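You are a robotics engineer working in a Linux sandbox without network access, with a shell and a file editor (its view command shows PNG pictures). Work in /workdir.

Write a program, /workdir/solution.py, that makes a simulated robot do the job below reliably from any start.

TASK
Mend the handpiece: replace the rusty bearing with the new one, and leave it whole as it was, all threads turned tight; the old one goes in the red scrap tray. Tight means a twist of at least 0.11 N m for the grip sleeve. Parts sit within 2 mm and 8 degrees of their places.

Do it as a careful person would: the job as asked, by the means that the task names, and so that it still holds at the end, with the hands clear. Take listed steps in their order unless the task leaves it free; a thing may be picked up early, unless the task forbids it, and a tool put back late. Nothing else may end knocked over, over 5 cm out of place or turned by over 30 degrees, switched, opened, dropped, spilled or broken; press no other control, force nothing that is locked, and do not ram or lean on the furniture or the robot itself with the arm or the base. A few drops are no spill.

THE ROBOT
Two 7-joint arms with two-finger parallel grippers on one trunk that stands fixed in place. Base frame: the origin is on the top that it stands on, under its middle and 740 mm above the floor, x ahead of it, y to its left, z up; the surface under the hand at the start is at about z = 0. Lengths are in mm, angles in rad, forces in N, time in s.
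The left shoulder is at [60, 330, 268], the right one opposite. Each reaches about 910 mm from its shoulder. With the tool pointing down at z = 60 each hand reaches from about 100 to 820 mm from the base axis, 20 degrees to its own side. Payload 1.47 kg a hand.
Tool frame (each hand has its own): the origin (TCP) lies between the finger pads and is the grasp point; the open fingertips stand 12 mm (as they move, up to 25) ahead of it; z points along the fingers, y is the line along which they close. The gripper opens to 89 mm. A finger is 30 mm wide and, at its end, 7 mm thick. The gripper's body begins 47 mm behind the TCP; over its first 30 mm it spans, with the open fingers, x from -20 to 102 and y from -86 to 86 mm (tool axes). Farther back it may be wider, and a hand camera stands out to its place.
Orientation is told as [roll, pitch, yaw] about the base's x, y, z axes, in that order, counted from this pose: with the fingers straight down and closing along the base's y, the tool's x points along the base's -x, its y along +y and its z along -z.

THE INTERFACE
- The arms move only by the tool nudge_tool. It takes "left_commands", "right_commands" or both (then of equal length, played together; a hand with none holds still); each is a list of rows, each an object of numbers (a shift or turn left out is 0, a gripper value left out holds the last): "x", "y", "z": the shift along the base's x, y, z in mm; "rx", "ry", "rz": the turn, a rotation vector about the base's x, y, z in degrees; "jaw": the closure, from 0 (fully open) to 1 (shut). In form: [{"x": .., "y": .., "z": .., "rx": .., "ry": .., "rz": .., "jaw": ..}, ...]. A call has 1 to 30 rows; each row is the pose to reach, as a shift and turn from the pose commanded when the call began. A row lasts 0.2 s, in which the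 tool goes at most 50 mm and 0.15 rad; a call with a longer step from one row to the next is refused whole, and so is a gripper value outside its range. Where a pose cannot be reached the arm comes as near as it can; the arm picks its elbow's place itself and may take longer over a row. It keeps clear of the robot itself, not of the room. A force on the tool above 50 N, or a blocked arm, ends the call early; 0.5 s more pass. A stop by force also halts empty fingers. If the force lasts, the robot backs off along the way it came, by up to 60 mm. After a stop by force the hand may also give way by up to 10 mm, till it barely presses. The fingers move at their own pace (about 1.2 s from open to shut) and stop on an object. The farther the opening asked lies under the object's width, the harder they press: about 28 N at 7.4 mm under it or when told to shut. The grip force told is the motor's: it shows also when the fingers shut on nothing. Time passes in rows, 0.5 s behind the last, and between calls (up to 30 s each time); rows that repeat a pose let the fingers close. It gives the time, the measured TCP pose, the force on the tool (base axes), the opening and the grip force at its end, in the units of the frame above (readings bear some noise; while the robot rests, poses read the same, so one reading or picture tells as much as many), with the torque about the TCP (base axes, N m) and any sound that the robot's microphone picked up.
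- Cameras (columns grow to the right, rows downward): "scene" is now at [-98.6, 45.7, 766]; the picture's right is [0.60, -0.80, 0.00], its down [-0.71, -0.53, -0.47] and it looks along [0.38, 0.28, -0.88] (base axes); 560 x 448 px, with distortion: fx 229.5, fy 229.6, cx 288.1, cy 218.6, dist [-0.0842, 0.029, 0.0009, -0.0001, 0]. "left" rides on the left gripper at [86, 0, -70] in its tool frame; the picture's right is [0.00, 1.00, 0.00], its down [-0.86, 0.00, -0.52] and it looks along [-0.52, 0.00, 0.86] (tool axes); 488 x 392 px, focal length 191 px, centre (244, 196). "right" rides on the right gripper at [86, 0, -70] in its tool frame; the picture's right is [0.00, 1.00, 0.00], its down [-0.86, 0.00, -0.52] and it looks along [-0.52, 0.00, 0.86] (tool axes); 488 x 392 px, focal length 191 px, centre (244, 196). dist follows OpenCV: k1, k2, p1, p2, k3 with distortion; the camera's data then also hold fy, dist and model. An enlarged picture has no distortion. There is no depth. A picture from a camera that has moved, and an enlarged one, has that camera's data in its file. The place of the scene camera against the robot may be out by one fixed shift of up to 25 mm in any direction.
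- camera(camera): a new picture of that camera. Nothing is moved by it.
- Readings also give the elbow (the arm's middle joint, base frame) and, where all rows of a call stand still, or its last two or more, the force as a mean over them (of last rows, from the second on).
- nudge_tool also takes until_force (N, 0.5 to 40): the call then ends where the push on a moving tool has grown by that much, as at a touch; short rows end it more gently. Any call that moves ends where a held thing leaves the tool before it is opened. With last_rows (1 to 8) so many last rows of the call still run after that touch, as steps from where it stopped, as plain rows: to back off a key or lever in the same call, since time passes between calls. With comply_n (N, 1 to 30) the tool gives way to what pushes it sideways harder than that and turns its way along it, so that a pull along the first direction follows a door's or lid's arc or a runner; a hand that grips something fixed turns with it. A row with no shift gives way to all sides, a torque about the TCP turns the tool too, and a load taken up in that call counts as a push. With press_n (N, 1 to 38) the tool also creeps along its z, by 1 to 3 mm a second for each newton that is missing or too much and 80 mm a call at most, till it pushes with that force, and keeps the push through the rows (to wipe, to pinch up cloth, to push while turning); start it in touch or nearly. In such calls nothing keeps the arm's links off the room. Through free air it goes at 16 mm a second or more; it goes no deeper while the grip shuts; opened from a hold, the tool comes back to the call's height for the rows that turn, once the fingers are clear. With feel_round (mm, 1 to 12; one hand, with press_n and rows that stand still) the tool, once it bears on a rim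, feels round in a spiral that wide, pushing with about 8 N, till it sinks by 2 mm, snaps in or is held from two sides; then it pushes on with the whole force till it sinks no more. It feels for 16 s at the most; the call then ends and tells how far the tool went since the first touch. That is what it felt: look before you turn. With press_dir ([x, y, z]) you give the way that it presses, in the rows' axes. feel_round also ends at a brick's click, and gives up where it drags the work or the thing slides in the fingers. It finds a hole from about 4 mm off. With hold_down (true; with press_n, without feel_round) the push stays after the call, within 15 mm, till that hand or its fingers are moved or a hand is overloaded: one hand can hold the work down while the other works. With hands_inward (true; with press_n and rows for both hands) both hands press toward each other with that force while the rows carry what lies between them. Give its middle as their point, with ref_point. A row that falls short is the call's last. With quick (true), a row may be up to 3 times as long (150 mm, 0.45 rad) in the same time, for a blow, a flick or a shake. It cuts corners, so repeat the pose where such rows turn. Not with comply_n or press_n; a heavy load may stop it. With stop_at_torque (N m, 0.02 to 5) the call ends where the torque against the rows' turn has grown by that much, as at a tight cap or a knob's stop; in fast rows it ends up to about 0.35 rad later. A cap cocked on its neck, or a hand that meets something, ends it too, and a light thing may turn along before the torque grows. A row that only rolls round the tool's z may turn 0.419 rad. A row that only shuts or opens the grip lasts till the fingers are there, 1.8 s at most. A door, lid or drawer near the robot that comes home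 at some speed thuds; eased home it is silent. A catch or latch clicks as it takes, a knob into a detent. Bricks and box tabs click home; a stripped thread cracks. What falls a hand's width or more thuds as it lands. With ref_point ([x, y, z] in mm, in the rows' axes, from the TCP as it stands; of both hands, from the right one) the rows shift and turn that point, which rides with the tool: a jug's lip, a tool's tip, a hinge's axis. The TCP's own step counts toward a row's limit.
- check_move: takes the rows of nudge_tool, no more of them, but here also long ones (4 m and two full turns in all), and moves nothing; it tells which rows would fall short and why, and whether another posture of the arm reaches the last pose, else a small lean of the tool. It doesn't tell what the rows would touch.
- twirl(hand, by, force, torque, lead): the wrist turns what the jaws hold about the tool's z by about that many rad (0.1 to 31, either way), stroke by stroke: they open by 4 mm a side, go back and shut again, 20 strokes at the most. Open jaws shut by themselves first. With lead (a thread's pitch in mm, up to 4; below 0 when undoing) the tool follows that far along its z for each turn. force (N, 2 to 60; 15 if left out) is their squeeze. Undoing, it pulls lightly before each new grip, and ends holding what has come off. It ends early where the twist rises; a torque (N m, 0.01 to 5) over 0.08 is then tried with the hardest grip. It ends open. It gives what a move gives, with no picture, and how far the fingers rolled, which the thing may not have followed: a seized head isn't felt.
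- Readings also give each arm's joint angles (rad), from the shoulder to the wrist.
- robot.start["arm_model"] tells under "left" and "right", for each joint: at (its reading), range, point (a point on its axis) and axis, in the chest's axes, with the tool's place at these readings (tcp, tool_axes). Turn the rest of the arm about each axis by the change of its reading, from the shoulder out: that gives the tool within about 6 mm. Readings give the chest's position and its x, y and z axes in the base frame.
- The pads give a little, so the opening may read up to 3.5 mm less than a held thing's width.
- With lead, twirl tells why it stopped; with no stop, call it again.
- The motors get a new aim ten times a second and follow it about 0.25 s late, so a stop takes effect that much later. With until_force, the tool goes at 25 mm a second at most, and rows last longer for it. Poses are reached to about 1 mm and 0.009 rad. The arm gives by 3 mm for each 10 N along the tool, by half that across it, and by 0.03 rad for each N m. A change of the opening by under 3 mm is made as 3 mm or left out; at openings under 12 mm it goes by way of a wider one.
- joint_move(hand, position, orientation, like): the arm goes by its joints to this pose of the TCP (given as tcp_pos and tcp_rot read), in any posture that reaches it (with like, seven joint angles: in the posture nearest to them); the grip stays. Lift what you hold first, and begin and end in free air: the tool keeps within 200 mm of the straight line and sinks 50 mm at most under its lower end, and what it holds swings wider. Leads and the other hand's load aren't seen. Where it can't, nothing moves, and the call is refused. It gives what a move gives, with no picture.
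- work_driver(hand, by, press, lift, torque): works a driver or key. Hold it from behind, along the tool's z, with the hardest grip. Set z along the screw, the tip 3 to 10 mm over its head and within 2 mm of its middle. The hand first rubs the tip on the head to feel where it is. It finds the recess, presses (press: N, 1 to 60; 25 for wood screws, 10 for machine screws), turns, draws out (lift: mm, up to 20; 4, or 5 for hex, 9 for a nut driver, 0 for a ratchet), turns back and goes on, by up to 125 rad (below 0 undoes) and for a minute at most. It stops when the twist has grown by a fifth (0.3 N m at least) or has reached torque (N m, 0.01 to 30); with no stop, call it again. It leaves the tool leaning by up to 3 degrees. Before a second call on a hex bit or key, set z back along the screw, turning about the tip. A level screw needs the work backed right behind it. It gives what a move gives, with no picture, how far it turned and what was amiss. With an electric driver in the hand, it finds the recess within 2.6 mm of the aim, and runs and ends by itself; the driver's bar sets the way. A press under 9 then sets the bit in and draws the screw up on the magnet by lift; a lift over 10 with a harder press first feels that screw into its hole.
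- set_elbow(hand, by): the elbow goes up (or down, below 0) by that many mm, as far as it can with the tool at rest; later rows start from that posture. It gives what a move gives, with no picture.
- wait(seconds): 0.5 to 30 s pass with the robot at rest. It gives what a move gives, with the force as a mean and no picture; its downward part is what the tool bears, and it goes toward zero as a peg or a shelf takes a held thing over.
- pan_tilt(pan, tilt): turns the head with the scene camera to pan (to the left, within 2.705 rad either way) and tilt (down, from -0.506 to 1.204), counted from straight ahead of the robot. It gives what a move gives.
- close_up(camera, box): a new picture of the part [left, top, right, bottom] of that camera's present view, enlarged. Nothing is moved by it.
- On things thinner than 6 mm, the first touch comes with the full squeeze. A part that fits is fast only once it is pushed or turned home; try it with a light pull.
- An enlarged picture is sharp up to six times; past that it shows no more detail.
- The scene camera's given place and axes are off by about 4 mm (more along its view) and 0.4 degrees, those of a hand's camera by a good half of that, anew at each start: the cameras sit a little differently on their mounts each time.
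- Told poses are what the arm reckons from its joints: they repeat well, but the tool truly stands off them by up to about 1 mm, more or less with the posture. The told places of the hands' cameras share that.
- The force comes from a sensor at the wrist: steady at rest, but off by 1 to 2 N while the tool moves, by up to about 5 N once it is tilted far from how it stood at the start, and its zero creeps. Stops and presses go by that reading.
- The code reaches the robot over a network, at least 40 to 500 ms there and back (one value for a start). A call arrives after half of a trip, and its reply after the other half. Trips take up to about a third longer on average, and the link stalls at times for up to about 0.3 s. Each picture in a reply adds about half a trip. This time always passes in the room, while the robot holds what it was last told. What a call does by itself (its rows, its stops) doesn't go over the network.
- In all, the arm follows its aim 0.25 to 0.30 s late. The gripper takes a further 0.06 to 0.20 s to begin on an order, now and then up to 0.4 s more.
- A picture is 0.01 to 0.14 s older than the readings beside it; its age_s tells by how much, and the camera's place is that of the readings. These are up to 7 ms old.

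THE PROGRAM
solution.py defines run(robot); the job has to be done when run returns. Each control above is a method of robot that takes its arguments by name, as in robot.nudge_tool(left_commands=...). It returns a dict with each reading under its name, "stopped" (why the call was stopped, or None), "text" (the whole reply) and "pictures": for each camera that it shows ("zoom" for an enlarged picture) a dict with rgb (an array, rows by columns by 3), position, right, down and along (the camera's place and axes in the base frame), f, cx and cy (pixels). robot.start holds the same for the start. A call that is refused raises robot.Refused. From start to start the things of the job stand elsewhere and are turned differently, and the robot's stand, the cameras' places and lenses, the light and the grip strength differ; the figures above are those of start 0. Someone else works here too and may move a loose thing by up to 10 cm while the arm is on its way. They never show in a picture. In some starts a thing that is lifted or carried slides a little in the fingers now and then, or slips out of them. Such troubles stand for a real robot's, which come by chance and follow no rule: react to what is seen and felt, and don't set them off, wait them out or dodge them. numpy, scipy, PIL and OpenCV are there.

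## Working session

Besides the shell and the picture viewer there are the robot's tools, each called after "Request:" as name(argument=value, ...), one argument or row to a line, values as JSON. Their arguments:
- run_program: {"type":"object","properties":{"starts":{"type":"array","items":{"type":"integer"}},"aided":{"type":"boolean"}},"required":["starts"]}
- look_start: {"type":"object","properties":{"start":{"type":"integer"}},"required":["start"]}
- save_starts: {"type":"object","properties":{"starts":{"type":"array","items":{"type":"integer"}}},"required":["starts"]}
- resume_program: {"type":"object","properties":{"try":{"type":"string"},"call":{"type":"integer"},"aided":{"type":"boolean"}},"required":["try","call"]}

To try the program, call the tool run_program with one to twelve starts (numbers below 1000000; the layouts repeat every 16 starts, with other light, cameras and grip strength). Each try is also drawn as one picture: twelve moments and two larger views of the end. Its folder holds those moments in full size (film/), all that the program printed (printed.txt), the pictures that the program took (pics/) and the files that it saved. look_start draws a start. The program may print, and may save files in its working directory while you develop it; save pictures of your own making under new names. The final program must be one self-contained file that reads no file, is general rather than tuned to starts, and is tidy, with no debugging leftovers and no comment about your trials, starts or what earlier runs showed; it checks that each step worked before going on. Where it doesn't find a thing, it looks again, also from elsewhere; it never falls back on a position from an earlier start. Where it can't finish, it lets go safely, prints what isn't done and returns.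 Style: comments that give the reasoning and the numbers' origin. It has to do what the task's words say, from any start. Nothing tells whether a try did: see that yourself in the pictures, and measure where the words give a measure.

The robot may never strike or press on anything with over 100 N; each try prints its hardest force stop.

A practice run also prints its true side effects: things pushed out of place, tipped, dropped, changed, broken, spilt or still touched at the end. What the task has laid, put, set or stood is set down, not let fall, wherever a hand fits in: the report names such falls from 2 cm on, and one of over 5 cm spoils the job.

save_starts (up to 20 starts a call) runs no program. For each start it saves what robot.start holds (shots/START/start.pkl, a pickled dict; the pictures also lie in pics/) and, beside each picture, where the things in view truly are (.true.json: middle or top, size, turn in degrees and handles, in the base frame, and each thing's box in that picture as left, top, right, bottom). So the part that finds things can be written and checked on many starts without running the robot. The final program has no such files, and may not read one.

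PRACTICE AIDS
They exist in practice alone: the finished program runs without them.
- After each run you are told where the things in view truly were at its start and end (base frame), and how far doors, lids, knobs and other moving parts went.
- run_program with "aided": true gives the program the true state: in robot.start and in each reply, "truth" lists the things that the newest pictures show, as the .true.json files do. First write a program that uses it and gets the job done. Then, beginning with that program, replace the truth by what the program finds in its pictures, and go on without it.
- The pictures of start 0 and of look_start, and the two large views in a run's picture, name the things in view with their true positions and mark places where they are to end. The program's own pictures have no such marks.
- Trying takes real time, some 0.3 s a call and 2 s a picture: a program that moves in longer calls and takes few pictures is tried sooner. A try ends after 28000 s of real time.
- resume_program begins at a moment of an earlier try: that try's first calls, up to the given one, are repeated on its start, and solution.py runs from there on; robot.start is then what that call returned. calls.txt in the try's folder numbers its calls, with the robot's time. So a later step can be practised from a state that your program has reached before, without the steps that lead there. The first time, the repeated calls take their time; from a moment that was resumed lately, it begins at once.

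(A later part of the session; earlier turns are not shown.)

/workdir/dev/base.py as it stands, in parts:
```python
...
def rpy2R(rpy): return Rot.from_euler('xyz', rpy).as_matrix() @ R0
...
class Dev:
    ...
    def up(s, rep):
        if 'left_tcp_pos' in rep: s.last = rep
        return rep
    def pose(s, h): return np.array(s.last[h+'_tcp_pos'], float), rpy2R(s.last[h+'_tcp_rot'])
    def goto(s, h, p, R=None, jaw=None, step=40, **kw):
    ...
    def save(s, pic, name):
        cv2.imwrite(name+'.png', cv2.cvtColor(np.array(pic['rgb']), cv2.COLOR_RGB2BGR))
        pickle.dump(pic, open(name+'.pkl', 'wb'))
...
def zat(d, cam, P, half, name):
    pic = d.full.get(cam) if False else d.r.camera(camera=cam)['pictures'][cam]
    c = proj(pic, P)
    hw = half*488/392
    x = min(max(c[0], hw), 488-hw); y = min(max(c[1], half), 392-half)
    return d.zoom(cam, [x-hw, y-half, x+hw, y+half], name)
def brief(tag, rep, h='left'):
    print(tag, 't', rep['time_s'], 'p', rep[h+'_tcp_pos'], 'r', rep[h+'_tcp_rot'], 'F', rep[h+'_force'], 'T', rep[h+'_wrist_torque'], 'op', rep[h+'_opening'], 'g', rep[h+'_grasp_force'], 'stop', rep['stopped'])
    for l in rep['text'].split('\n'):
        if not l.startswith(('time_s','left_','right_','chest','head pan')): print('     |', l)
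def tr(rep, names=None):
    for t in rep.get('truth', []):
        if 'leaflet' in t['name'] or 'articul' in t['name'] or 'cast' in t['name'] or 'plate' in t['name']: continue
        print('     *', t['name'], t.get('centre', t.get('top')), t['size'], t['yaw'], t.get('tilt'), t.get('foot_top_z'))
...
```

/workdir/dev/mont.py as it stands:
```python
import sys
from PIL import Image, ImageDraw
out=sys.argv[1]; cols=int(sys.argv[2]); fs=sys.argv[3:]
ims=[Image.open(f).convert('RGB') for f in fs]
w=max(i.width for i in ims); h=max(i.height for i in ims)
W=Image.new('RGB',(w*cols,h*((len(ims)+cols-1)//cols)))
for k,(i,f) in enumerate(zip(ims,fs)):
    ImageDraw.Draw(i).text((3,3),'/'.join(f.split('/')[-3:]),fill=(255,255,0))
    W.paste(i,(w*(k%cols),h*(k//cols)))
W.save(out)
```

View /workdir/pics/m.png

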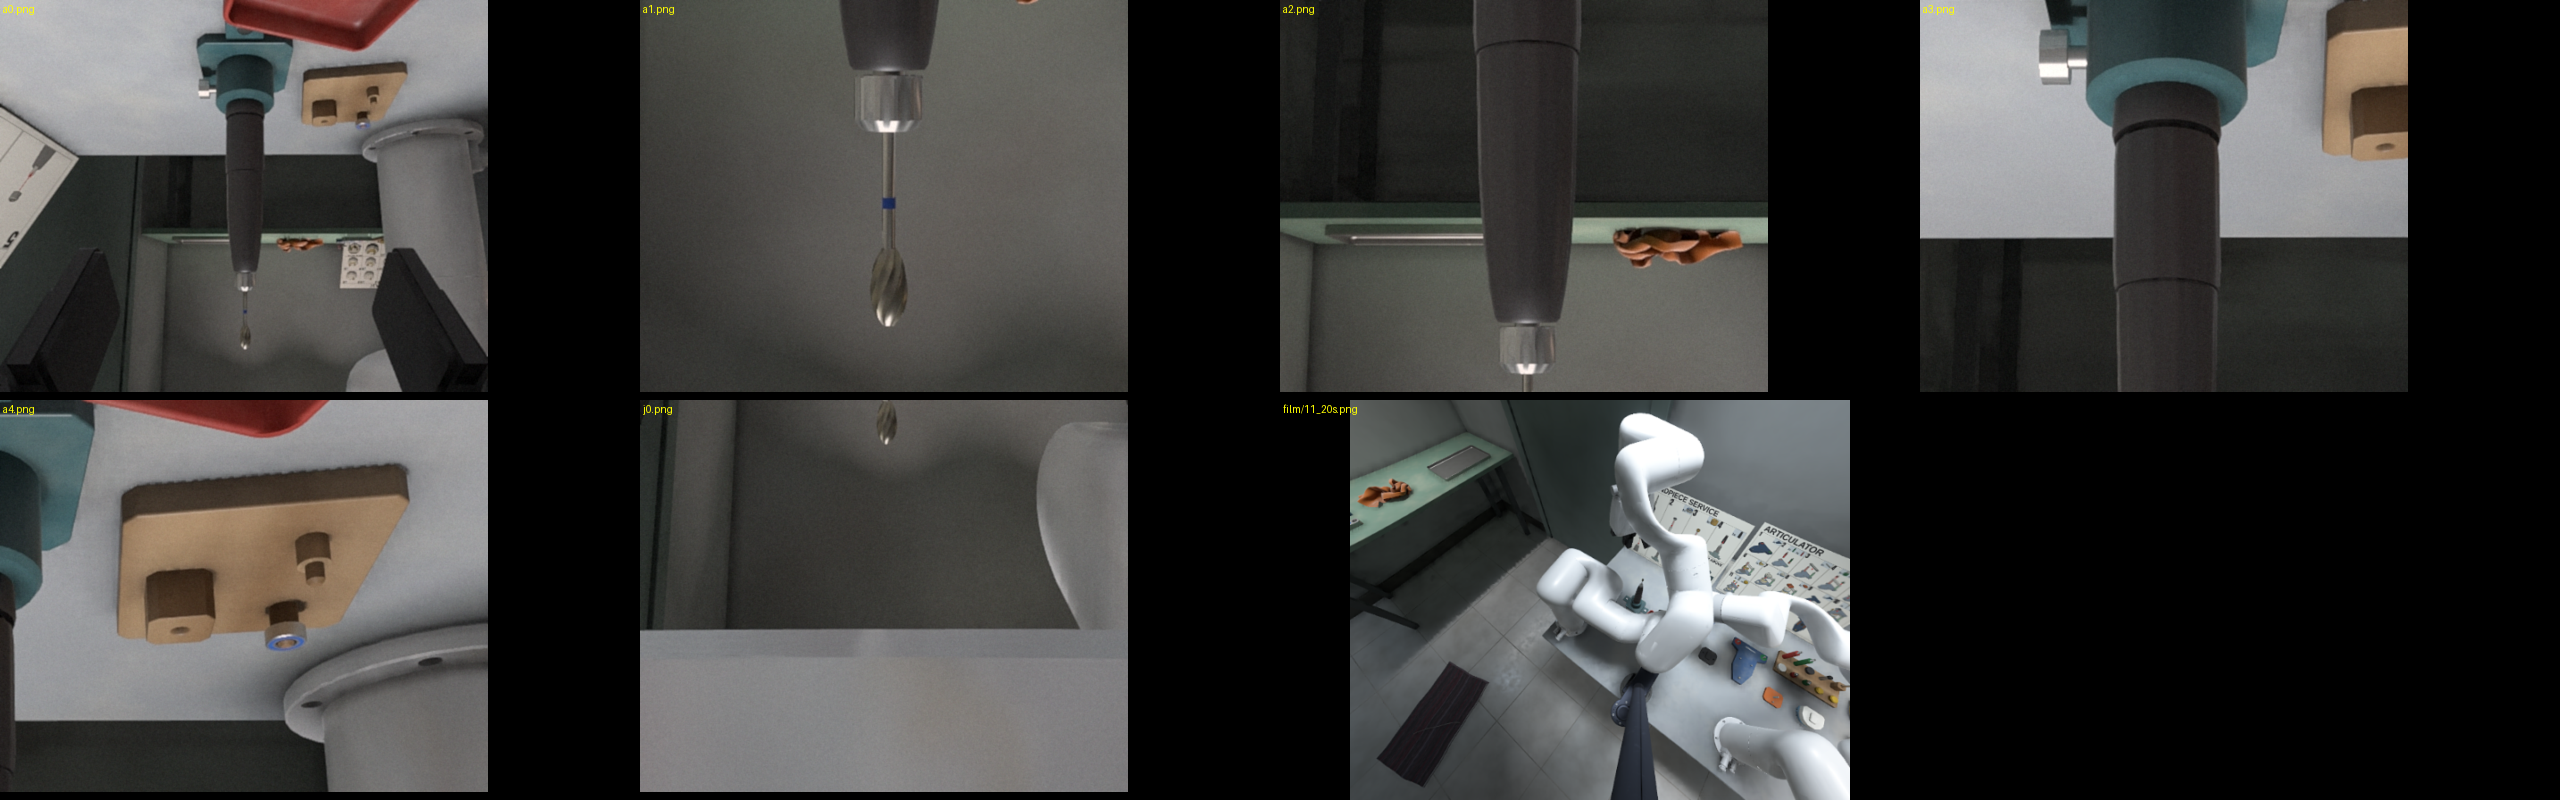

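```bash
cd /workdir; cat dev/base.py > solution.py; cat >> solution.py <<'EOF'
def run(robot):
    d = Dev(robot)
    T = {t['name']: t for t in robot.start['truth']}
    H = np.array(T['grip sleeve']['centre'])
    d.goto('right', [330, -300, 427])
    d.goto('left', [H[0]+90, H[1]+20, 400])
    rep = robot.camera(camera='left'); d.save(rep['pictures']['left'], 'top')
    T.update({t['name']: t for t in rep['truth']})
    pickle.dump(T, open('T.pkl','wb'))
    out = []
    for name, z in (('grip sleeve', 140), ('new bearing', 40), ('parts board', 40), ('scrap', 30)):
        if name not in T: out.append(name+' unseen'); continue
        P = np.array(T[name].get('centre', T[name].get('top'))); P[2] = z
        p0, R = d.pose('left')
        s = ''
        for yaw in range(-180, 181, 30):
            a = P - p0
            rows = [dict(x=a[0], y=a[1], z=-100., rz=float(yaw)), dict(x=a[0], y=a[1], z=a[2], rz=float(yaw))]
            rows = [dict(x=a[0]/2, y=a[1]/2, z=-50., rz=yaw/2)] + rows
            rep = robot.check_move(left_commands=rows)
            out.append('%s %s %s %s'%(name, P, yaw, {k:v for k,v in rep.items()}))
    open('out.txt','w').write('\n'.join(out))
EOF
```

```text
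(no output)
```

Request:
run_program(
  starts=[0,4,9],
  aided=true,
)

```text
start 0: the program ran to its end; ended at 8 s after 55 calls; force stops 0; side effects: none; picture: runs/005_start0/film.png
truly, at the start (base frame, mm): new bearing middle [158.0, 237.0, 21.0], turned -82.0 degrees; trimming bur middle [265.0, 172.0, 169.0], turned -90.0 degrees; grip sleeve middle [265.0, 172.0, 118.0], turned -90.0 degrees; dust cap middle [265.0, 172.0, 156.0], turned -90.0 degrees; scrap top [225.0, 88.0, 4.0], turned -18.0 degrees; red scrap tray middle [225.0, 88.0, 10.0], turned -18.0 degrees; yellow lower cast middle [249.0, -57.0, 17.0], turned -90.0 degrees; handpiece leaflet middle [584.0, 172.0, 133.0], turned -90.0 degrees
truly, at the end (base frame, mm): new bearing middle [158.0, 237.0, 21.0], turned -82.0 degrees; trimming bur middle [265.0, 172.0, 169.0], turned -90.0 degrees; grip sleeve middle [265.0, 172.0, 118.0], turned -90.0 degrees; dust cap middle [265.0, 172.0, 156.0], turned -90.0 degrees; scrap top [225.0, 88.0, 4.0], turned -18.0 degrees; handpiece leaflet middle [584.0, 172.0, 133.0], turned -90.0 degrees; red post middle [414.0, -386.0, 50.0], turned -90.0 degrees; lower articulator frame middle [300.0, -270.0, 14.0], turned -90.0 degrees; pin table middle [366.0, -386.0, 15.0], turned -90.0 degrees; red scrap tray middle [225.0, 88.0, 10.0], turned -18.0 degrees; parts board middle [177.0, 218.0, 13.0], turned -82.0 degrees; cross bar middle [435.0, -270.0, 4.0], turned -90.0 degrees; guide pin middle [414.0, -554.0, 61.0], turned -90.0 degrees; orange mounting plate middle [255.0, -395.0, 15.0], turned -90.0 degrees

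start 4: the program ran to its end; ended at 25 s after 42 calls; force stops 0; side effects: none; picture: runs/005_start4/film.png
truly, at the start (base frame, mm): grip sleeve middle [215.0, 422.0, 118.0], turned -90.0 degrees; dust cap middle [215.0, 422.0, 156.0], turned -90.0 degrees; scrap top [106.0, 592.0, 4.0], turned 3.0 degrees; lower articulator frame middle [250.0, -20.0, 14.0], turned -90.0 degrees; red post middle [364.0, -136.0, 50.0], turned -90.0 degrees; articulator leaflet middle [579.0, -20.0, 133.0], turned -90.0 degrees; upper articulator frame middle [353.0, 150.0, 10.0], turned -90.0 degrees; cross bar middle [385.0, -20.0, 4.0], turned -90.0 degrees
truly, at the end (base frame, mm): grip sleeve middle [215.0, 422.0, 118.0], turned -90.0 degrees; dust cap middle [215.0, 422.0, 156.0], turned -90.0 degrees; scrap top [106.0, 592.0, 4.0], turned 3.0 degrees; guide pin middle [364.0, -304.0, 61.0], turned -90.0 degrees; handpiece leaflet middle [534.0, 422.0, 133.0], turned -90.0 degrees; parts board middle [312.0, 463.0, 13.0], turned -104.0 degrees; rest rod middle [364.0, -262.0, 30.0], turned -90.0 degrees; joint cap middle [316.0, -304.0, 16.0], turned -90.0 degrees; joint cap middle [316.0, -262.0, 16.0], turned -90.0 degrees; red post middle [364.0, -136.0, 50.0], turned -90.0 degrees; blue upper cast middle [204.0, -245.0, 21.0], turned -90.0 degrees; parts board middle [340.0, -220.0, 18.0], turned -90.0 degrees; gold flask lid middle [319.0, -401.0, 10.0], turned -90.0 degrees; pin table middle [316.0, -136.0, 15.0], turned -90.0 degrees; plaster mould middle [205.0, -401.0, 14.0], turned -90.0 degrees

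start 9: the program ran to its end; ended at 16 s after 55 calls; force stops 0; side effects: none; picture: runs/005_start9/film.png
truly, at the start (base frame, mm): trimming bur middle [165.0, 172.0, 169.0], turned -90.0 degrees; grip sleeve middle [165.0, 172.0, 118.0], turned -90.0 degrees; dust cap middle [165.0, 172.0, 156.0], turned -90.0 degrees; scrap top [223.0, 96.0, 4.0], turned -143.0 degrees; handpiece leaflet middle [507.0, 167.0, 133.0], turned -90.0 degrees; red scrap tray middle [223.0, 96.0, 10.0], turned -143.0 degrees; upper articulator frame middle [303.0, -100.0, 10.0], turned -90.0 degrees; yellow lower cast middle [149.0, -57.0, 17.0], turned -90.0 degrees
truly, at the end (base frame, mm): new bearing middle [51.0, 200.0, 21.0], turned -84.0 degrees; grip sleeve middle [165.0, 172.0, 118.0], turned -90.0 degrees; dust cap middle [165.0, 172.0, 156.0], turned -90.0 degrees; scrap top [223.0, 96.0, 4.0], turned -143.0 degrees; red post middle [314.0, -386.0, 50.0], turned -90.0 degrees; articulator leaflet middle [529.0, -270.0, 133.0], turned -90.0 degrees; handpiece leaflet middle [507.0, 167.0, 133.0], turned -90.0 degrees; red scrap tray middle [223.0, 96.0, 10.0], turned -143.0 degrees; cross bar middle [335.0, -270.0, 4.0], turned -90.0 degrees; pin table middle [266.0, -386.0, 15.0], turned -90.0 degrees; guide pin middle [314.0, -554.0, 61.0], turned -90.0 degrees; lower articulator frame middle [200.0, -270.0, 14.0], turned -90.0 degrees; parts board middle [70.0, 180.0, 13.0], turned -84.0 degrees; rest rod middle [314.0, -512.0, 30.0], turned -90.0 degrees
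```

```bash
cd /workdir/runs; cat 005_start0/out.txt | cut -c1-330 | sed -n '1,26p'; echo; sed -n '14,26p' 005_start9/out.txt | cut -c1-330;  python3 ../dev/mont.py /workdir/pics/m.png 3 005_start{0,4,9}/top.png 005_start{0,4,9}/film/11*
```

```text
grip sleeve [265. 172. 140.] -180 {'stopped': None, 'text': 'every row is in reach', 'every row is in reach': '', 'truth': [{'name': 'new bearing', 'centre': [158.0, 237.0, 21.0], 'size': [13.0, 12.0, 5.0], 'yaw': -82.0, 'tilt': 0, 'foot_top_z': [18.0, 23.0]}, {'name': 'trimming bur', 'centre': [265.0, 172.0, 169.0], 'size': [6.
grip sleeve [265. 172. 140.] -150 {'stopped': None, 'text': 'every row is in reach', 'every row is in reach': '', 'truth': [{'name': 'new bearing', 'centre': [158.0, 237.0, 21.0], 'size': [13.0, 12.0, 5.0], 'yaw': -82.0, 'tilt': 0, 'foot_top_z': [18.0, 23.0]}, {'name': 'trimming bur', 'centre': [265.0, 172.0, 169.0], 'size': [6.
grip sleeve [265. 172. 140.] -120 {'stopped': None, 'text': 'every row is in reach', 'every row is in reach': '', 'truth': [{'name': 'new bearing', 'centre': [158.0, 237.0, 21.0], 'size': [13.0, 12.0, 5.0], 'yaw': -82.0, 'tilt': 0, 'foot_top_z': [18.0, 23.0]}, {'name': 'trimming bur', 'centre': [265.0, 172.0, 169.0], 'size': [6.
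grip sleeve [265. 172. 140.] -90 {'stopped': None, 'text': 'every row is in reach', 'every row is in reach': '', 'truth': [{'name': 'new bearing', 'centre': [158.0, 237.0, 21.0], 'size': [13.0, 12.0, 5.0], 'yaw': -82.0, 'tilt': 0, 'foot_top_z': [18.0, 23.0]}, {'name': 'trimming bur', 'centre': [265.0, 172.0, 169.0], 'size': [6.0
grip sleeve [265. 172. 140.] -60 {'stopped': None, 'text': 'every row is in reach', 'every row is in reach': '', 'truth': [{'name': 'new bearing', 'centre': [158.0, 237.0, 21.0], 'size': [13.0, 12.0, 5.0], 'yaw': -82.0, 'tilt': 0, 'foot_top_z': [18.0, 23.0]}, {'name': 'trimming bur', 'centre': [265.0, 172.0, 169.0], 'size': [6.0
grip sleeve [265. 172. 140.] -30 {'stopped': None, 'text': 'every row is in reach', 'every row is in reach': '', 'truth': [{'name': 'new bearing', 'centre': [158.0, 237.0, 21.0], 'size': [13.0, 12.0, 5.0], 'yaw': -82.0, 'tilt': 0, 'foot_top_z': [18.0, 23.0]}, {'name': 'trimming bur', 'centre': [265.0, 172.0, 169.0], 'size': [6.0
grip sleeve [265. 172. 140.] 0 {'stopped': None, 'text': 'every row is in reach', 'every row is in reach': '', 'truth': [{'name': 'new bearing', 'centre': [158.0, 237.0, 21.0], 'size': [13.0, 12.0, 5.0], 'yaw': -82.0, 'tilt': 0, 'foot_top_z': [18.0, 23.0]}, {'name': 'trimming bur', 'centre': [265.0, 172.0, 169.0], 'size': [6.0, 
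grip sleeve [265. 172. 140.] 30 {'stopped': None, 'text': "left hand would fall short: row 3 (row 3: the arm would meet the robot's body; short by 122.0 mm and 0.0 rad; another posture of the arm reaches the last pose)", 'left hand would fall short': "row 3 (row 3: the arm would meet the robot's body; short by 122.0 mm and 0.0 r
grip sleeve [265. 172. 140.] 60 {'stopped': None, 'text': "left hand would fall short: row 3 (row 3: the arm would meet the robot's body; short by 149.0 mm and 0.0 rad; another posture of the arm reaches the last pose)", 'left hand would fall short': "row 3 (row 3: the arm would meet the robot's body; short by 149.0 mm and 0.0 r
grip sleeve [265. 172. 140.] 90 {'stopped': None, 'text': "left hand would fall short: row 2, 3 (row 2: the arm would meet the robot's body; short by 49.0 mm and 0.576 rad; another posture of the arm reaches the last pose)", 'left hand would fall short': "row 2, 3 (row 2: the arm would meet the robot's body; short by 49.0 mm and
grip sleeve [265. 172. 140.] 120 {'stopped': None, 'text': "left hand would fall short: row 1, 2, 3 (row 1: the arm would meet the robot's body; short by 4.0 mm and 0.07 rad; another posture of the arm reaches the last pose)", 'left hand would fall short': "row 1, 2, 3 (row 1: the arm would meet the robot's body; short by 4.0 mm
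grip sleeve [265. 172. 140.] 150 {'stopped': None, 'text': "left hand would fall short: row 1, 2, 3 (row 1: the arm would meet the robot's body; short by 17.0 mm and 0.332 rad; another posture of the arm reaches the last pose)", 'left hand would fall short': "row 1, 2, 3 (row 1: the arm would meet the robot's body; short by 17.0
grip sleeve [265. 172. 140.] 180 {'stopped': None, 'text': "left hand would fall short: row 1, 2, 3 (row 1: the arm would meet the robot's body; short by 26.0 mm and 0.611 rad; another posture of the arm reaches the last pose)", 'left hand would fall short': "row 1, 2, 3 (row 1: the arm would meet the robot's body; short by 26.0
new bearing [158. 237.  40.] -180 {'stopped': None, 'text': "left hand would fall short: row 3 (row 3: the arm would meet the robot's body; short by 94.0 mm and 0.0 rad; another posture of the arm reaches the last pose)", 'left hand would fall short': "row 3 (row 3: the arm would meet the robot's body; short by 94.0 mm and 0.0 r
new bearing [158. 237.  40.] -150 {'stopped': None, 'text': "left hand would fall short: row 3 (row 3: the arm would meet the robot's body; short by 196.0 mm and 0.0 rad; no clear posture reaches the last pose from here; it does with the tool turned by [0.454, 0.262, 0.0] rad about the base axes)", 'left hand would fall short': 
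new bearing [158. 237.  40.] -120 {'stopped': None, 'text': "left hand would fall short: row 2, 3 (row 2: the arm would meet the robot's body; short by 5.0 mm and 0.035 rad; no clear posture reaches the last pose from here; it does with the tool turned by [0.14, 0.227, 0.0] rad about the base axes)", 'left hand would fall short'
new bearing [158. 237.  40.] -90 {'stopped': None, 'text': "left hand would fall short: row 2, 3 (row 2: the arm would meet the robot's body; short by 18.0 mm and 0.122 rad; another posture of the arm reaches the last pose)", 'left hand would fall short': "row 2, 3 (row 2: the arm would meet the robot's body; short by 18.0 mm an
new bearing [158. 237.  40.] -60 {'stopped': None, 'text': "left hand would fall short: row 2, 3 (row 2: the arm would meet the robot's body; short by 16.0 mm and 0.07 rad; no clear posture reaches the last pose from here; it does with the tool turned by [0.14, 0.506, 0.0] rad about the base axes)", 'left hand would fall short':
new bearing [158. 237.  40.] -30 {'stopped': None, 'text': "left hand would fall short: row 3 (row 3: the arm would meet the robot's body; short by 220.0 mm and 0.0 rad; no clear posture reaches the last pose from here; it does with the tool turned by [0.262, 0.454, 0.0] rad about the base axes)", 'left hand would fall short': "
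new bearing [158. 237.  40.] 0 {'stopped': None, 'text': "left hand would fall short: row 3 (row 3: the arm would meet the robot's body; short by 215.0 mm and 0.0 rad; another posture of the arm reaches the last pose)", 'left hand would fall short': "row 3 (row 3: the arm would meet the robot's body; short by 215.0 mm and 0.0 ra
new bearing [158. 237.  40.] 30 {'stopped': None, 'text': "left hand would fall short: row 2, 3 (row 2: the arm would meet the robot's body; short by 42.0 mm and 0.105 rad; no clear posture reaches the last pose from here; it does with the tool turned by [0.14, 0.506, 0.0] rad about the base axes)", 'left hand would fall short':
new bearing [158. 237.  40.] 60 {'stopped': None, 'text': "left hand would fall short: row 2, 3 (row 2: the arm would meet the robot's body; short by 56.0 mm and 0.279 rad; no clear posture reaches the last pose from here; it does with the tool turned by [0.14, 0.227, 0.0] rad about the base axes)", 'left hand would fall short':
new bearing [158. 237.  40.] 90 {'stopped': None, 'text': "left hand would fall short: row 3 (row 3: the arm would meet the robot's body; short by 254.0 mm and 0.0 rad; another posture of the arm reaches the last pose)", 'left hand would fall short': "row 3 (row 3: the arm would meet the robot's body; short by 254.0 mm and 0.0 r
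new bearing [158. 237.  40.] 120 {'stopped': None, 'text': 'left hand would fall short: row 3 (row 3: joint 1, 2 at its end (1 is at the shoulder); short by 229.0 mm and 0.0 rad; another posture of the arm reaches the last pose)', 'left hand would fall short': 'row 3 (row 3: joint 1, 2 at its end (1 is at the shoulder); short by
new bearing [158. 237.  40.] 150 {'stopped': None, 'text': "left hand would fall short: row 3 (row 3: the arm would meet the robot's body; short by 243.0 mm and 0.0 rad; another posture of the arm reaches the last pose)", 'left hand would fall short': "row 3 (row 3: the arm would meet the robot's body; short by 243.0 mm and 0.0 
new bearing [158. 237.  40.] 180 {'stopped': None, 'text': "left hand would fall short: row 3 (row 3: the arm would meet the robot's body; short by 255.0 mm and 0.0 rad; another posture of the arm reaches the last pose)", 'left hand would fall short': "row 3 (row 3: the arm would meet the robot's body; short by 255.0 mm and 0.0 

new bearing [ 51. 200.  40.] -180 {'stopped': None, 'text': "left hand would fall short: row 3 (row 3: the arm would meet the robot's body; short by 260.0 mm and 0.0 rad; no clear posture reaches the last pose from here; it does with the tool turned by [0.524, 0.0, 0.0] rad about the base axes)", 'left hand would fall short': "r
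new bearing [ 51. 200.  40.] -150 {'stopped': None, 'text': "left hand would fall short: row 2, 3 (row 2: the arm would meet the robot's body; short by 24.0 mm and 0.279 rad; no clear posture reaches the last pose from here; it does with the tool turned by [0.227, 0.14, 0.0] rad about the base axes)", 'left hand would fall short
new bearing [ 51. 200.  40.] -120 {'stopped': None, 'text': "left hand would fall short: row 2, 3 (row 2: the arm would meet the robot's body; short by 49.0 mm and 0.454 rad; no clear posture reaches the last pose from here; it does with the tool turned by [0.244, 0.07, 0.0] rad about the base axes)", 'left hand would fall short
new bearing [ 51. 200.  40.] -90 {'stopped': None, 'text': "left hand would fall short: row 2, 3 (row 2: the arm would meet the robot's body; short by 29.0 mm and 0.209 rad; no clear posture reaches the last pose from here; it does with the tool turned by [0.367, 0.367, 0.0] rad about the base axes)", 'left hand would fall short
new bearing [ 51. 200.  40.] -60 {'stopped': None, 'text': "left hand would fall short: row 2, 3 (row 2: the arm would meet the robot's body; short by 19.0 mm and 0.087 rad; no clear posture reaches the last pose from here; it does with the tool turned by [0.14, -0.227, 0.0] rad about the base axes)", 'left hand would fall short
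new bearing [ 51. 200.  40.] -30 {'stopped': None, 'text': "left hand would fall short: row 2, 3 (row 2: the arm would meet the robot's body; short by 67.0 mm and 0.157 rad; no clear posture reaches the last pose from here; it does with the tool turned by [0.244, 0.07, 0.0] rad about the base axes)", 'left hand would fall short'
new bearing [ 51. 200.  40.] 0 {'stopped': None, 'text': "left hand would fall short: row 2, 3 (row 2: the arm would meet the robot's body; short by 67.0 mm and 0.0 rad; no clear posture reaches the last pose from here; it does with the tool turned by [0.367, 0.367, 0.0] rad about the base axes)", 'left hand would fall short': "
new bearing [ 51. 200.  40.] 30 {'stopped': None, 'text': "left hand would fall short: row 3 (row 3: the arm would meet the robot's body; short by 195.0 mm and 0.0 rad; no clear posture reaches the last pose from here; it does with the tool turned by [0.227, 0.14, 0.0] rad about the base axes)", 'left hand would fall short': "ro
new bearing [ 51. 200.  40.] 60 {'stopped': None, 'text': 'left hand would fall short: row 3 (row 3: joint 1, 2 at its end (1 is at the shoulder); short by 162.0 mm and 0.0 rad; another posture of the arm reaches the last pose)', 'left hand would fall short': 'row 3 (row 3: joint 1, 2 at its end (1 is at the shoulder); short by 
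new bearing [ 51. 200.  40.] 90 {'stopped': None, 'text': "left hand would fall short: row 3 (row 3: the arm would meet the robot's body; short by 248.0 mm and 0.0 rad; another posture of the arm reaches the last pose)", 'left hand would fall short': "row 3 (row 3: the arm would meet the robot's body; short by 248.0 mm and 0.0 r
new bearing [ 51. 200.  40.] 120 {'stopped': None, 'text': "left hand would fall short: row 3 (row 3: the arm would meet the robot's body; short by 236.0 mm and 0.0 rad; another posture of the arm reaches the last pose)", 'left hand would fall short': "row 3 (row 3: the arm would meet the robot's body; short by 236.0 mm and 0.0 
new bearing [ 51. 200.  40.] 150 {'stopped': None, 'text': "left hand would fall short: row 3 (row 3: the arm would meet the robot's body; short by 252.0 mm and 0.0 rad; no clear posture reaches the last pose from here; it does with the tool turned by [0.227, -0.122, 0.0] rad about the base axes)", 'left hand would fall short': 
new bearing [ 51. 200.  40.] 180 {'stopped': None, 'text': "left hand would fall short: row 3 (row 3: the arm would meet the robot's body; short by 248.0 mm and 0.0 rad; no clear posture reaches the last pose from here; it does with the tool turned by [0.524, 0.0, 0.0] rad about the base axes)", 'left hand would fall short': "ro
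```

View /workdir/pics/m.png

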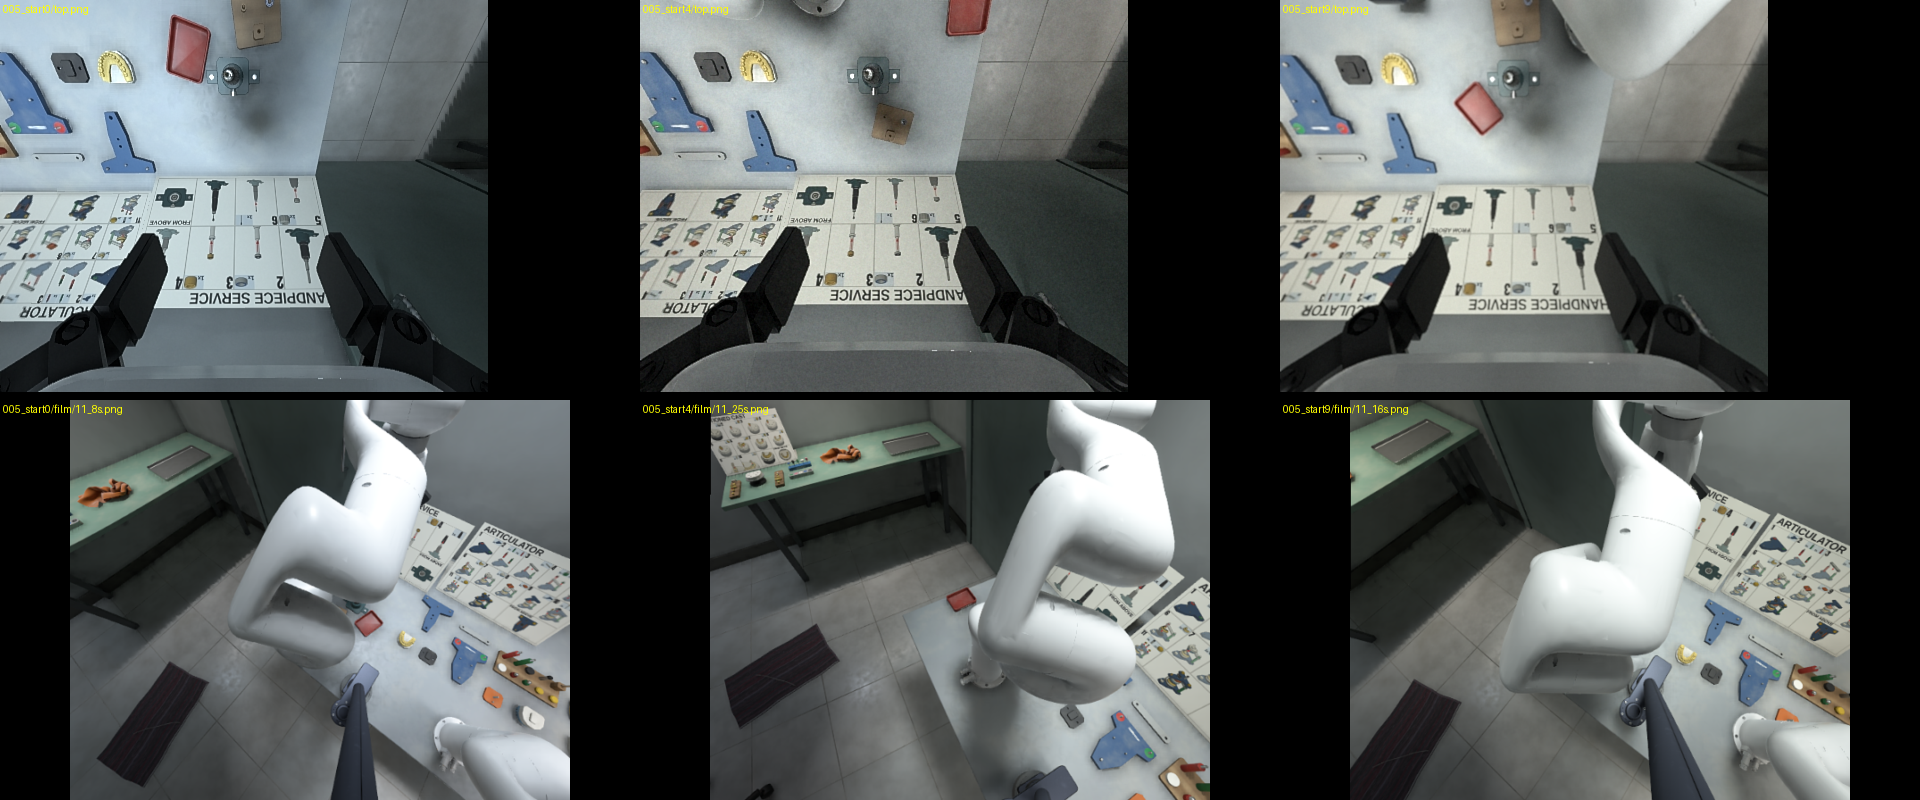

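```bash
cd /workdir; cat >> dev/base.py <<'EOF'
def tool_pt(d, h, q):
    p, R = d.pose(h); return p + R @ np.array(q, float)
def rel(d, h, rows, **kw):
    return d.up(d.r.nudge_tool(**{h+'_commands': [{k: float(v) for k, v in r.items()} for r in rows]}, **kw))
def J(mm): return min(1.0, max(0.0, 1 - mm/88.7))
EOF
sed -i "s/if not l.startswith(('time_s',/if 'joints allow' not in l and not l.startswith(('time_s',/" dev/base.py
cat dev/base.py > solution.py; cat >> solution.py <<'EOF'
def run(robot):
    d = Dev(robot); h='right'
    rep = d.up(robot.joint_move(hand='left', position=[40,750,500], orientation=[0,0,1.57], like=[-1.6,0.1,0,1.9,0,1.8,1.5]))
    brief('park', rep); print(rep['left_joint angles'], rep['left_elbow'])
    robot.camera(camera='scene')
    R = rpy2R([0,0,-np.pi/2])
    d.goto(h, [380, 60, 300], R)
    d.goto(h, [380, 60, 50], R)
    for w in (88.7, 44, 26, 13, 6, 0):
        d.goto(h, [380, 60, 34], R, jaw=J(w))
        rel(d,h,[{'jaw':J(w)}])
        zat(d,h,tool_pt(d,h,[0,0,12]),45 if w<30 else 110,'f%d'%w)
        rep = rel(d,h,[{'z':-i} for i in range(1,29)], until_force=3)
        brief('touch %s'%w, rep, h)
    d.goto(h, [380, 60, 260], R, jaw=J(20))
    d.goto(h, [265, 172, 260], R)
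    d.goto(h, [265, 172, 225], R)
    zat(d,h,[265,172,185],45,'b0')
    d.goto(h, [265, 172, 203], R)
    zat(d,h,[265,172,185],45,'b1')
    brief('at', d.last, h); print(d.last['right_joint angles'])
EOF
```

```text
(no output)
```

Request:
run_program(
  starts=[0],
  aided=true,
)

```text
start 0: the program ran to its end; ended at 48 s after 42 calls; force stops 0; side effects: none; picture: runs/006_start0/film.png
truly, at the start (base frame, mm): new bearing middle [158.0, 237.0, 21.0], turned -82.0 degrees; trimming bur middle [265.0, 172.0, 169.0], turned -90.0 degrees; grip sleeve middle [265.0, 172.0, 118.0], turned -90.0 degrees; dust cap middle [265.0, 172.0, 156.0], turned -90.0 degrees; scrap top [225.0, 88.0, 4.0], turned -18.0 degrees; red scrap tray middle [225.0, 88.0, 10.0], turned -18.0 degrees; yellow lower cast middle [249.0, -57.0, 17.0], turned -90.0 degrees; handpiece leaflet middle [584.0, 172.0, 133.0], turned -90.0 degrees
truly, at the end (base frame, mm): new bearing middle [158.0, 237.0, 21.0], turned -82.0 degrees; trimming bur middle [265.0, 172.0, 169.0], turned -90.0 degrees; grip sleeve middle [265.0, 172.0, 118.0], turned -90.0 degrees; dust cap middle [265.0, 172.0, 156.0], turned -90.0 degrees; scrap top [225.0, 88.0, 4.0], turned -18.0 degrees; red scrap tray middle [225.0, 88.0, 10.0], turned -18.0 degrees; parts board middle [177.0, 218.0, 13.0], turned -82.0 degrees; yellow lower cast middle [249.0, -57.0, 17.0], turned -90.0 degrees; handpiece leaflet middle [584.0, 172.0, 133.0], turned -90.0 degrees; upper articulator frame middle [403.0, -100.0, 10.0], turned -90.0 degrees; black mounting plate middle [250.0, -152.0, 7.0], turned -90.0 degrees
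es on the row's line, as far along as the tool got
touch 44 t 21.3 p [379.8, 60.3, 23.6] r [0.0, 0.0, -1.571] F [0.0, 0.0, 0.5] T [-0.01, 0.02, 0.0] op 43.9 g 0.0 stop stopped in row 13 (right hand): the force on the tool changed by as much as was asked; the commanded pose now lies on the row's line, as far along as the tool got
     | stopped in row 13 (right hand): the force on the tool changed by as much as was asked; the commanded pose now lies on the row's line, as far along as the tool got
touch 26 t 26.5 p [379.9, 59.3, 25.1] r [0.002, 0.002, -1.571] F [-0.2, -0.2, 0.4] T [0.01, 0.01, 0.0] op 25.9 g 0.2 stop stopped in row 11 (right hand): the force on the tool changed by as much as was asked; the commanded pose now lies on the row's line, as far along as the tool got
     | stopped in row 11 (right hand): the force on the tool changed by as much as was asked; the commanded pose now lies on the row's line, as far along as the tool got
touch 13 t 31.6 p [380.0, 60.4, 25.1] r [0.002, 0.002, -1.571] F [-0.3, -0.1, 0.7] T [0.0, -0.01, 0.0] op 13.1 g 0.0 stop stopped in row 11 (right hand): the force on the tool changed by as much as was asked; the commanded pose now lies on the row's line, as far along as the tool got
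     | stopped in row 11 (right hand): the force on the tool changed by as much as was asked; the commanded pose now lies on the row's line, as far along as the tool got
touch 6 t 36.7 p [379.6, 60.0, 25.0] r [-0.004, -0.001, -1.571] F [-0.3, -0.4, 0.3] T [0.03, -0.04, 0.0] op 6.5 g 0.1 stop stopped in row 11 (right hand): the force on the tool changed by as much as was asked; the commanded pose now lies on the row's line, as far along as the tool got
     | stopped in row 11 (right hand): the force on the tool changed by as much as was asked; the commanded pose now lies on the row's line, as far along as the tool got
touch 0 t 42.0 p [380.5, 60.3, 24.5] r [0.001, 0.002, -1.571] F [-0.1, 0.1, 0.3] T [-0.05, 0.01, -0.01] op 0.0 g 22.9 stop stopped in row 12 (right hand): the force on the tool changed by as much as was asked; the commanded pose now lies on the row's line, as far along as the tool got
     | stopped in row 12 (right hand): the force on the tool changed by as much as was asked; the commanded pose now lies on the row's line, as far along as the tool got
at t 47.4 p [264.5, 172.2, 203.0] r [-0.002, -0.002, -1.567] F [-0.1, 0.0, 0.4] T [0.02, 0.0, -0.02] op 20.0 g 0.0 stop None
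[0.972, 0.269, 0.236, 1.782, -0.068, 1.101, -0.342]
```

```bash
cd /workdir/runs/006_start0; head -5 printed.txt | cut -c1-200; python3 ../../dev/mont.py /workdir/pics/m.png 4 f88.png f26.png f13.png f6.png f0.png b0.png b1.png pics/002_scene.png
```

```text
park t 3.5 p [41.2, 750.1, 499.5] r [0.0, 0.006, 1.569] F [0.2, -0.2, -0.1] T [0.03, 0.04, 0.0] op 88.7 g 0.1 stop None
[-2.641, -0.035, 0.991, 1.257, 0.03, 1.908, 3.072] [65.2, 376.9, 562.0]
touch 88.7 t 15.8 p [380.3, 59.7, 12.4] r [0.0, 0.0, -1.569] F [-0.3, -0.5, 0.4] T [0.06, -0.03, -0.01] op 88.7 g 0.1 stop stopped in row 24 (right hand): the force on the tool changed by as much as w
     | stopped in row 24 (right hand): the force on the tool changed by as much as was asked; the commanded pose now lies on the row's line, as far along as the tool got
touch 44 t 21.3 p [379.8, 60.3, 23.6] r [0.0, 0.0, -1.571] F [0.0, 0.0, 0.5] T [-0.01, 0.02, 0.0] op 43.9 g 0.0 stop stopped in row 13 (right hand): the force on the tool changed by as much as was ask
```

View /workdir/pics/m.png

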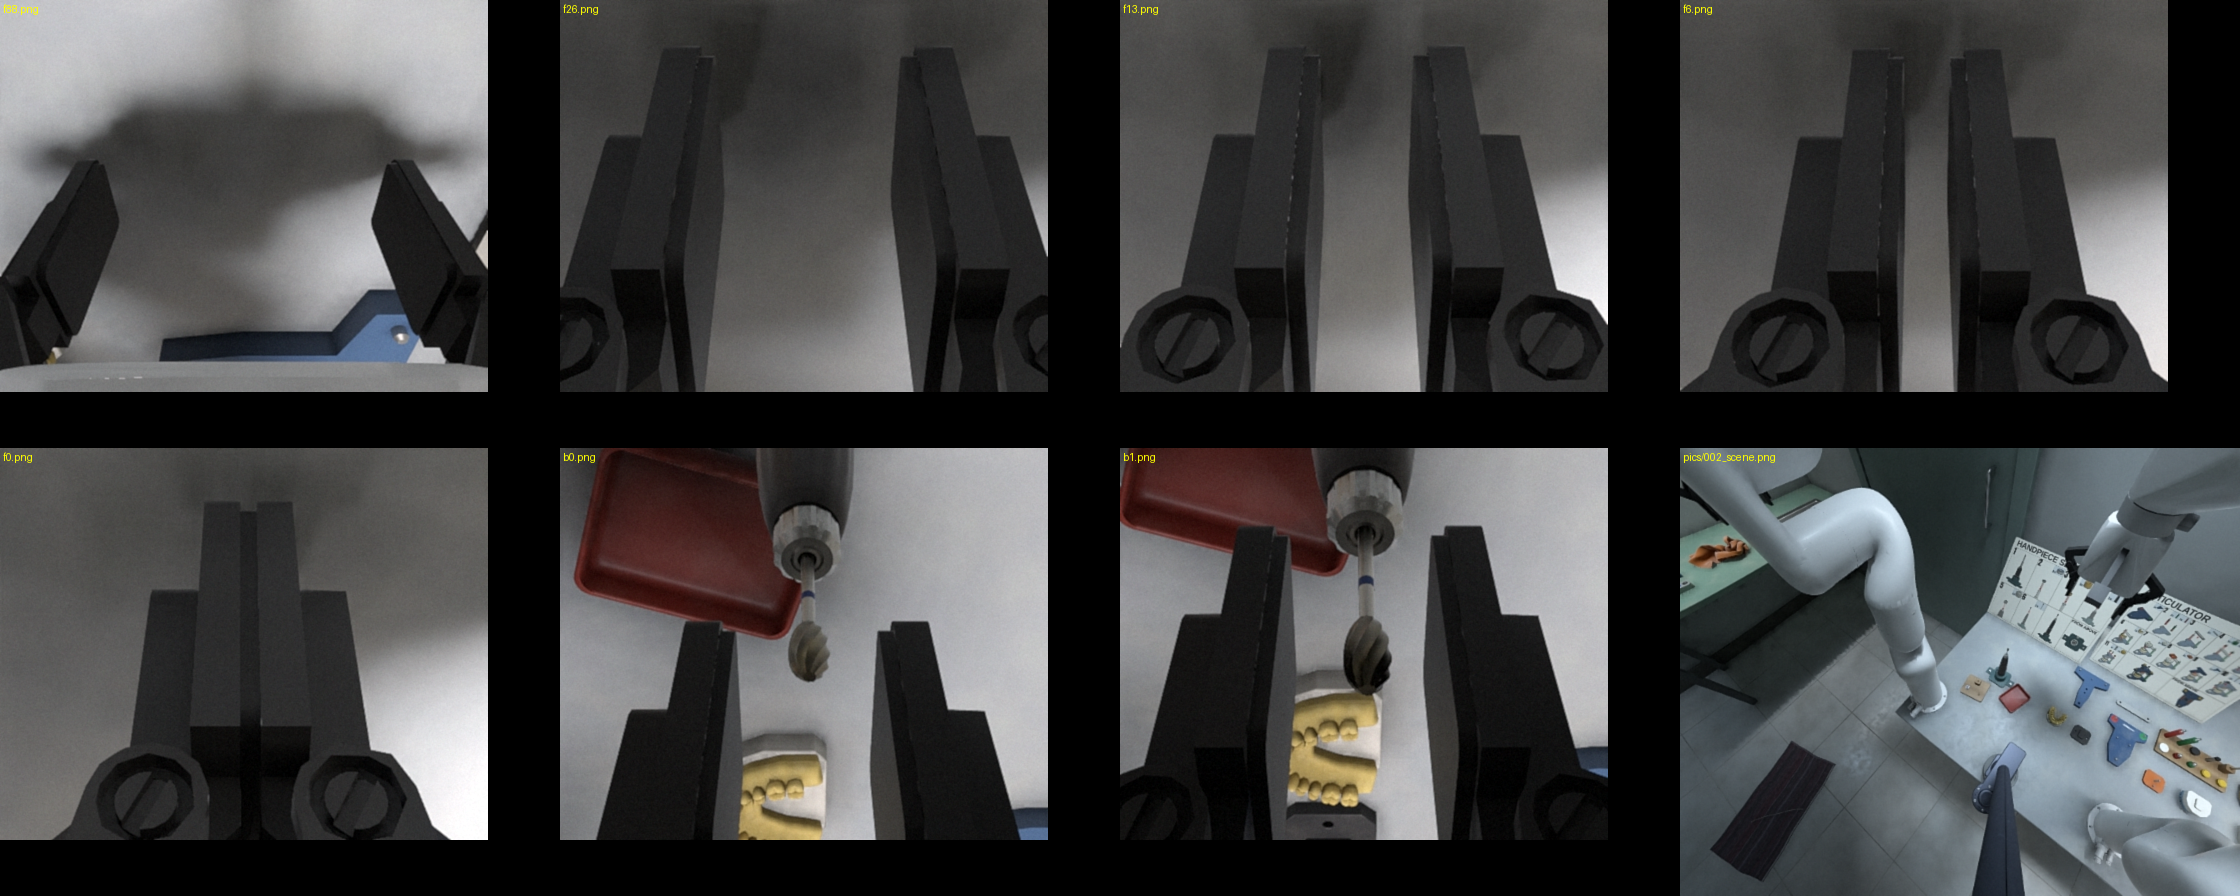

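```bash
cd /workdir; python3 - <<'EOF'
s=open('dev/base.py').read()
s=s.replace("'stop', rep['stopped'])","'stop', str(rep['stopped'])[:75])").replace("if 'joints allow' not in l","if 'joints allow' not in l and 'force on the tool changed' not in l")
s+='''
def fine(d, h, p, R, tol=0.15, n=5, verbose=False):
    for i in range(n):
        rep = d.goto(h, p, R)
        p0, R0_ = d.pose(h)
        e = p0 - np.array(p); er = Rot.from_matrix(R0_ @ R.T).as_rotvec()
        if verbose: print('   fine', i, e.round(2), er.round(4))
        if np.abs(e).max() < tol and np.abs(er).max() < 0.0025: break
    return rep
'''
open('dev/base.py','w').write(s)
EOF
cat dev/base.py > solution.py; cat >> solution.py <<'EOF'
def run(robot):
    d = Dev(robot); h='right'
    R = rpy2R([0,0,-np.pi/2])
    fine(d,h,[265,172,203],R,verbose=True)
    brief('close', rel(d,h,[{'jaw':1}]), h)
    brief('w', d.up(robot.wait(seconds=0.5)), h)
    zat(d,h,[265,172,180],35,'b0')
    for i in range(8):
        brief('up', rel(d,h,[{'z':0.5},{'z':1},{'z':1.5},{'z':1.5},{'z':1.5}]), h)
    brief('up', rel(d,h,[{'z':5*i} for i in range(1,6)]), h)
    zat(d,h,tool_pt(d,h,[0,0,40]),50,'b1')
    tr(robot.camera(camera=h))
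    zat(d,h,[265,172,160],33,'b2')
EOF
```

```text
(no output)
```

Request:
resume_program(
  try="runs/006_start0",
  call=42,
  aided=true,
)

```text
start 0: the program ran to its end; ended at 69 s after 23 calls; force stops 0; side effects: hp bur is still touched; picture: runs/007_start0/film.png
truly, at the start (base frame, mm): new bearing middle [158.0, 237.0, 21.0], turned -82.0 degrees; trimming bur middle [265.0, 172.0, 169.0], turned -90.0 degrees; grip sleeve middle [265.0, 172.0, 118.0], turned -90.0 degrees; dust cap middle [265.0, 172.0, 156.0], turned -90.0 degrees; scrap top [225.0, 88.0, 4.0], turned -18.0 degrees; red scrap tray middle [225.0, 88.0, 10.0], turned -18.0 degrees; yellow lower cast middle [249.0, -57.0, 17.0], turned -90.0 degrees; handpiece leaflet middle [584.0, 172.0, 133.0], turned -90.0 degrees
truly, at the end (base frame, mm): new bearing middle [158.0, 237.0, 21.0], turned -82.0 degrees; trimming bur middle [265.0, 172.0, 206.0], turned -90.0 degrees; grip sleeve middle [265.0, 172.0, 118.0], turned -90.0 degrees; dust cap middle [265.0, 172.0, 156.0], turned -90.0 degrees; scrap top [225.0, 88.0, 4.0], turned -18.0 degrees; red scrap tray middle [225.0, 88.0, 10.0], turned -18.0 degrees; parts board middle [177.0, 218.0, 13.0], turned -82.0 degrees; yellow lower cast middle [249.0, -57.0, 17.0], turned -90.0 degrees; handpiece leaflet middle [584.0, 172.0, 133.0], turned -90.0 degrees; upper articulator frame middle [403.0, -100.0, 10.0], turned -90.0 degrees; black mounting plate middle [250.0, -152.0, 7.0], turned -90.0 degrees
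   fine 0 [0.2 0.2 0.4] [-0.004   0.002   0.0038]
   fine 1 [0.1 0.3 0.4] [ 0.004  -0.005  -0.0052]
   fine 2 [-0.5 -0.6 -0.8] [-0.003   0.002   0.0038]
   fine 3 [0.2 0.1 0.2] [-0.003   0.002   0.0038]
   fine 4 [0.1 0.2 0.2] [ 0.004  -0.006  -0.0052]
close t 53.0 p [265.1, 172.1, 203.1] r [0.006, 0.004, -1.576] F [-0.5, -0.1, -0.2] T [0.03, -0.09, -0.01] op 4.9 g 26.0 stop None
w t 54.1 p [265.1, 172.1, 203.2] r [0.006, 0.004, -1.576] F [-0.2, 0.1, 0.0] T [0.01, -0.05, -0.02] op 4.9 g 26.3 stop None
up t 55.9 p [265.1, 172.4, 204.0] r [0.006, 0.004, -1.576] F [-0.4, -0.2, 0.0] T [0.04, -0.07, 0.0] op 4.9 g 26.2 stop None
up t 57.5 p [265.0, 172.2, 205.8] r [0.006, 0.004, -1.576] F [0.0, -0.2, -0.4] T [0.04, 0.0, 0.0] op 4.9 g 25.6 stop None
up t 59.1 p [265.3, 172.1, 207.5] r [0.006, 0.004, -1.576] F [-0.1, 0.1, 0.0] T [0.0, -0.02, 0.0] op 4.9 g 26.0 stop None
up t 60.7 p [265.0, 172.1, 209.3] r [0.006, 0.004, -1.576] F [0.2, -0.2, -0.1] T [0.04, 0.03, 0.0] op 4.9 g 26.1 stop None
up t 62.3 p [265.1, 172.0, 210.3] r [0.006, 0.004, -1.576] F [0.2, 0.0, -0.4] T [0.01, 0.03, -0.01] op 4.9 g 25.6 stop None
up t 63.9 p [264.9, 171.9, 211.7] r [0.006, 0.004, -1.576] F [0.0, 0.0, 0.0] T [0.0, 0.01, 0.0] op 4.9 g 26.0 stop None
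up t 65.5 p [265.2, 172.0, 213.7] r [0.006, 0.004, -1.576] F [-0.1, 0.2, -0.5] T [-0.03, -0.01, 0.0] op 4.9 g 26.1 stop None
up t 67.0 p [264.9, 171.9, 214.4] r [0.006, 0.004, -1.576] F [-0.4, 0.0, 0.0] T [0.0, -0.06, 0.0] op 4.9 g 26.3 stop None
up t 68.6 p [264.9, 172.1, 239.9] r [0.006, 0.002, -1.576] F [0.1, -0.2, -0.4] T [0.04, 0.01, -0.02] op 4.9 g 25.6 stop None
     * new bearing [158.0, 237.0, 21.0] [13.0, 12.0, 5.0] -82.0 0 [18.0, 23.0]
     * trimming bur [265.0, 172.0, 206.0] [6.0, 6.0, 52.0] -90.0 1 [180.0, 232.0]
     * grip sleeve [265.0, 172.0, 118.0] [25.0, 24.0, 64.0] -90.0 0 [86.0, 150.0]
     * dust cap [265.0, 172.0, 156.0] [13.0, 13.0, 10.0] -90.0 0 [151.0, 161.0]
     * scrap [225.0, 88.0, 4.0] [84.0, 64.0] -18.0 None None
     * red scrap tray [225.0, 88.0, 10.0] [90.0, 70.0, 20.0] -18.0 0 [0.0, 20.0]
     * parts board [177.0, 218.0, 13.0] [84.0, 76.0, 26.0] -82.0 0 [0.0, 26.0]
```

```bash
cd /workdir/runs/007_start0; python3 ../../dev/mont.py /workdir/pics/m.png 3 b0.png b1.png b2.png; tail -3 calls.txt
```

```text
63 68.9 s camera
64 69.0 s camera
65 69.1 s close_up
```

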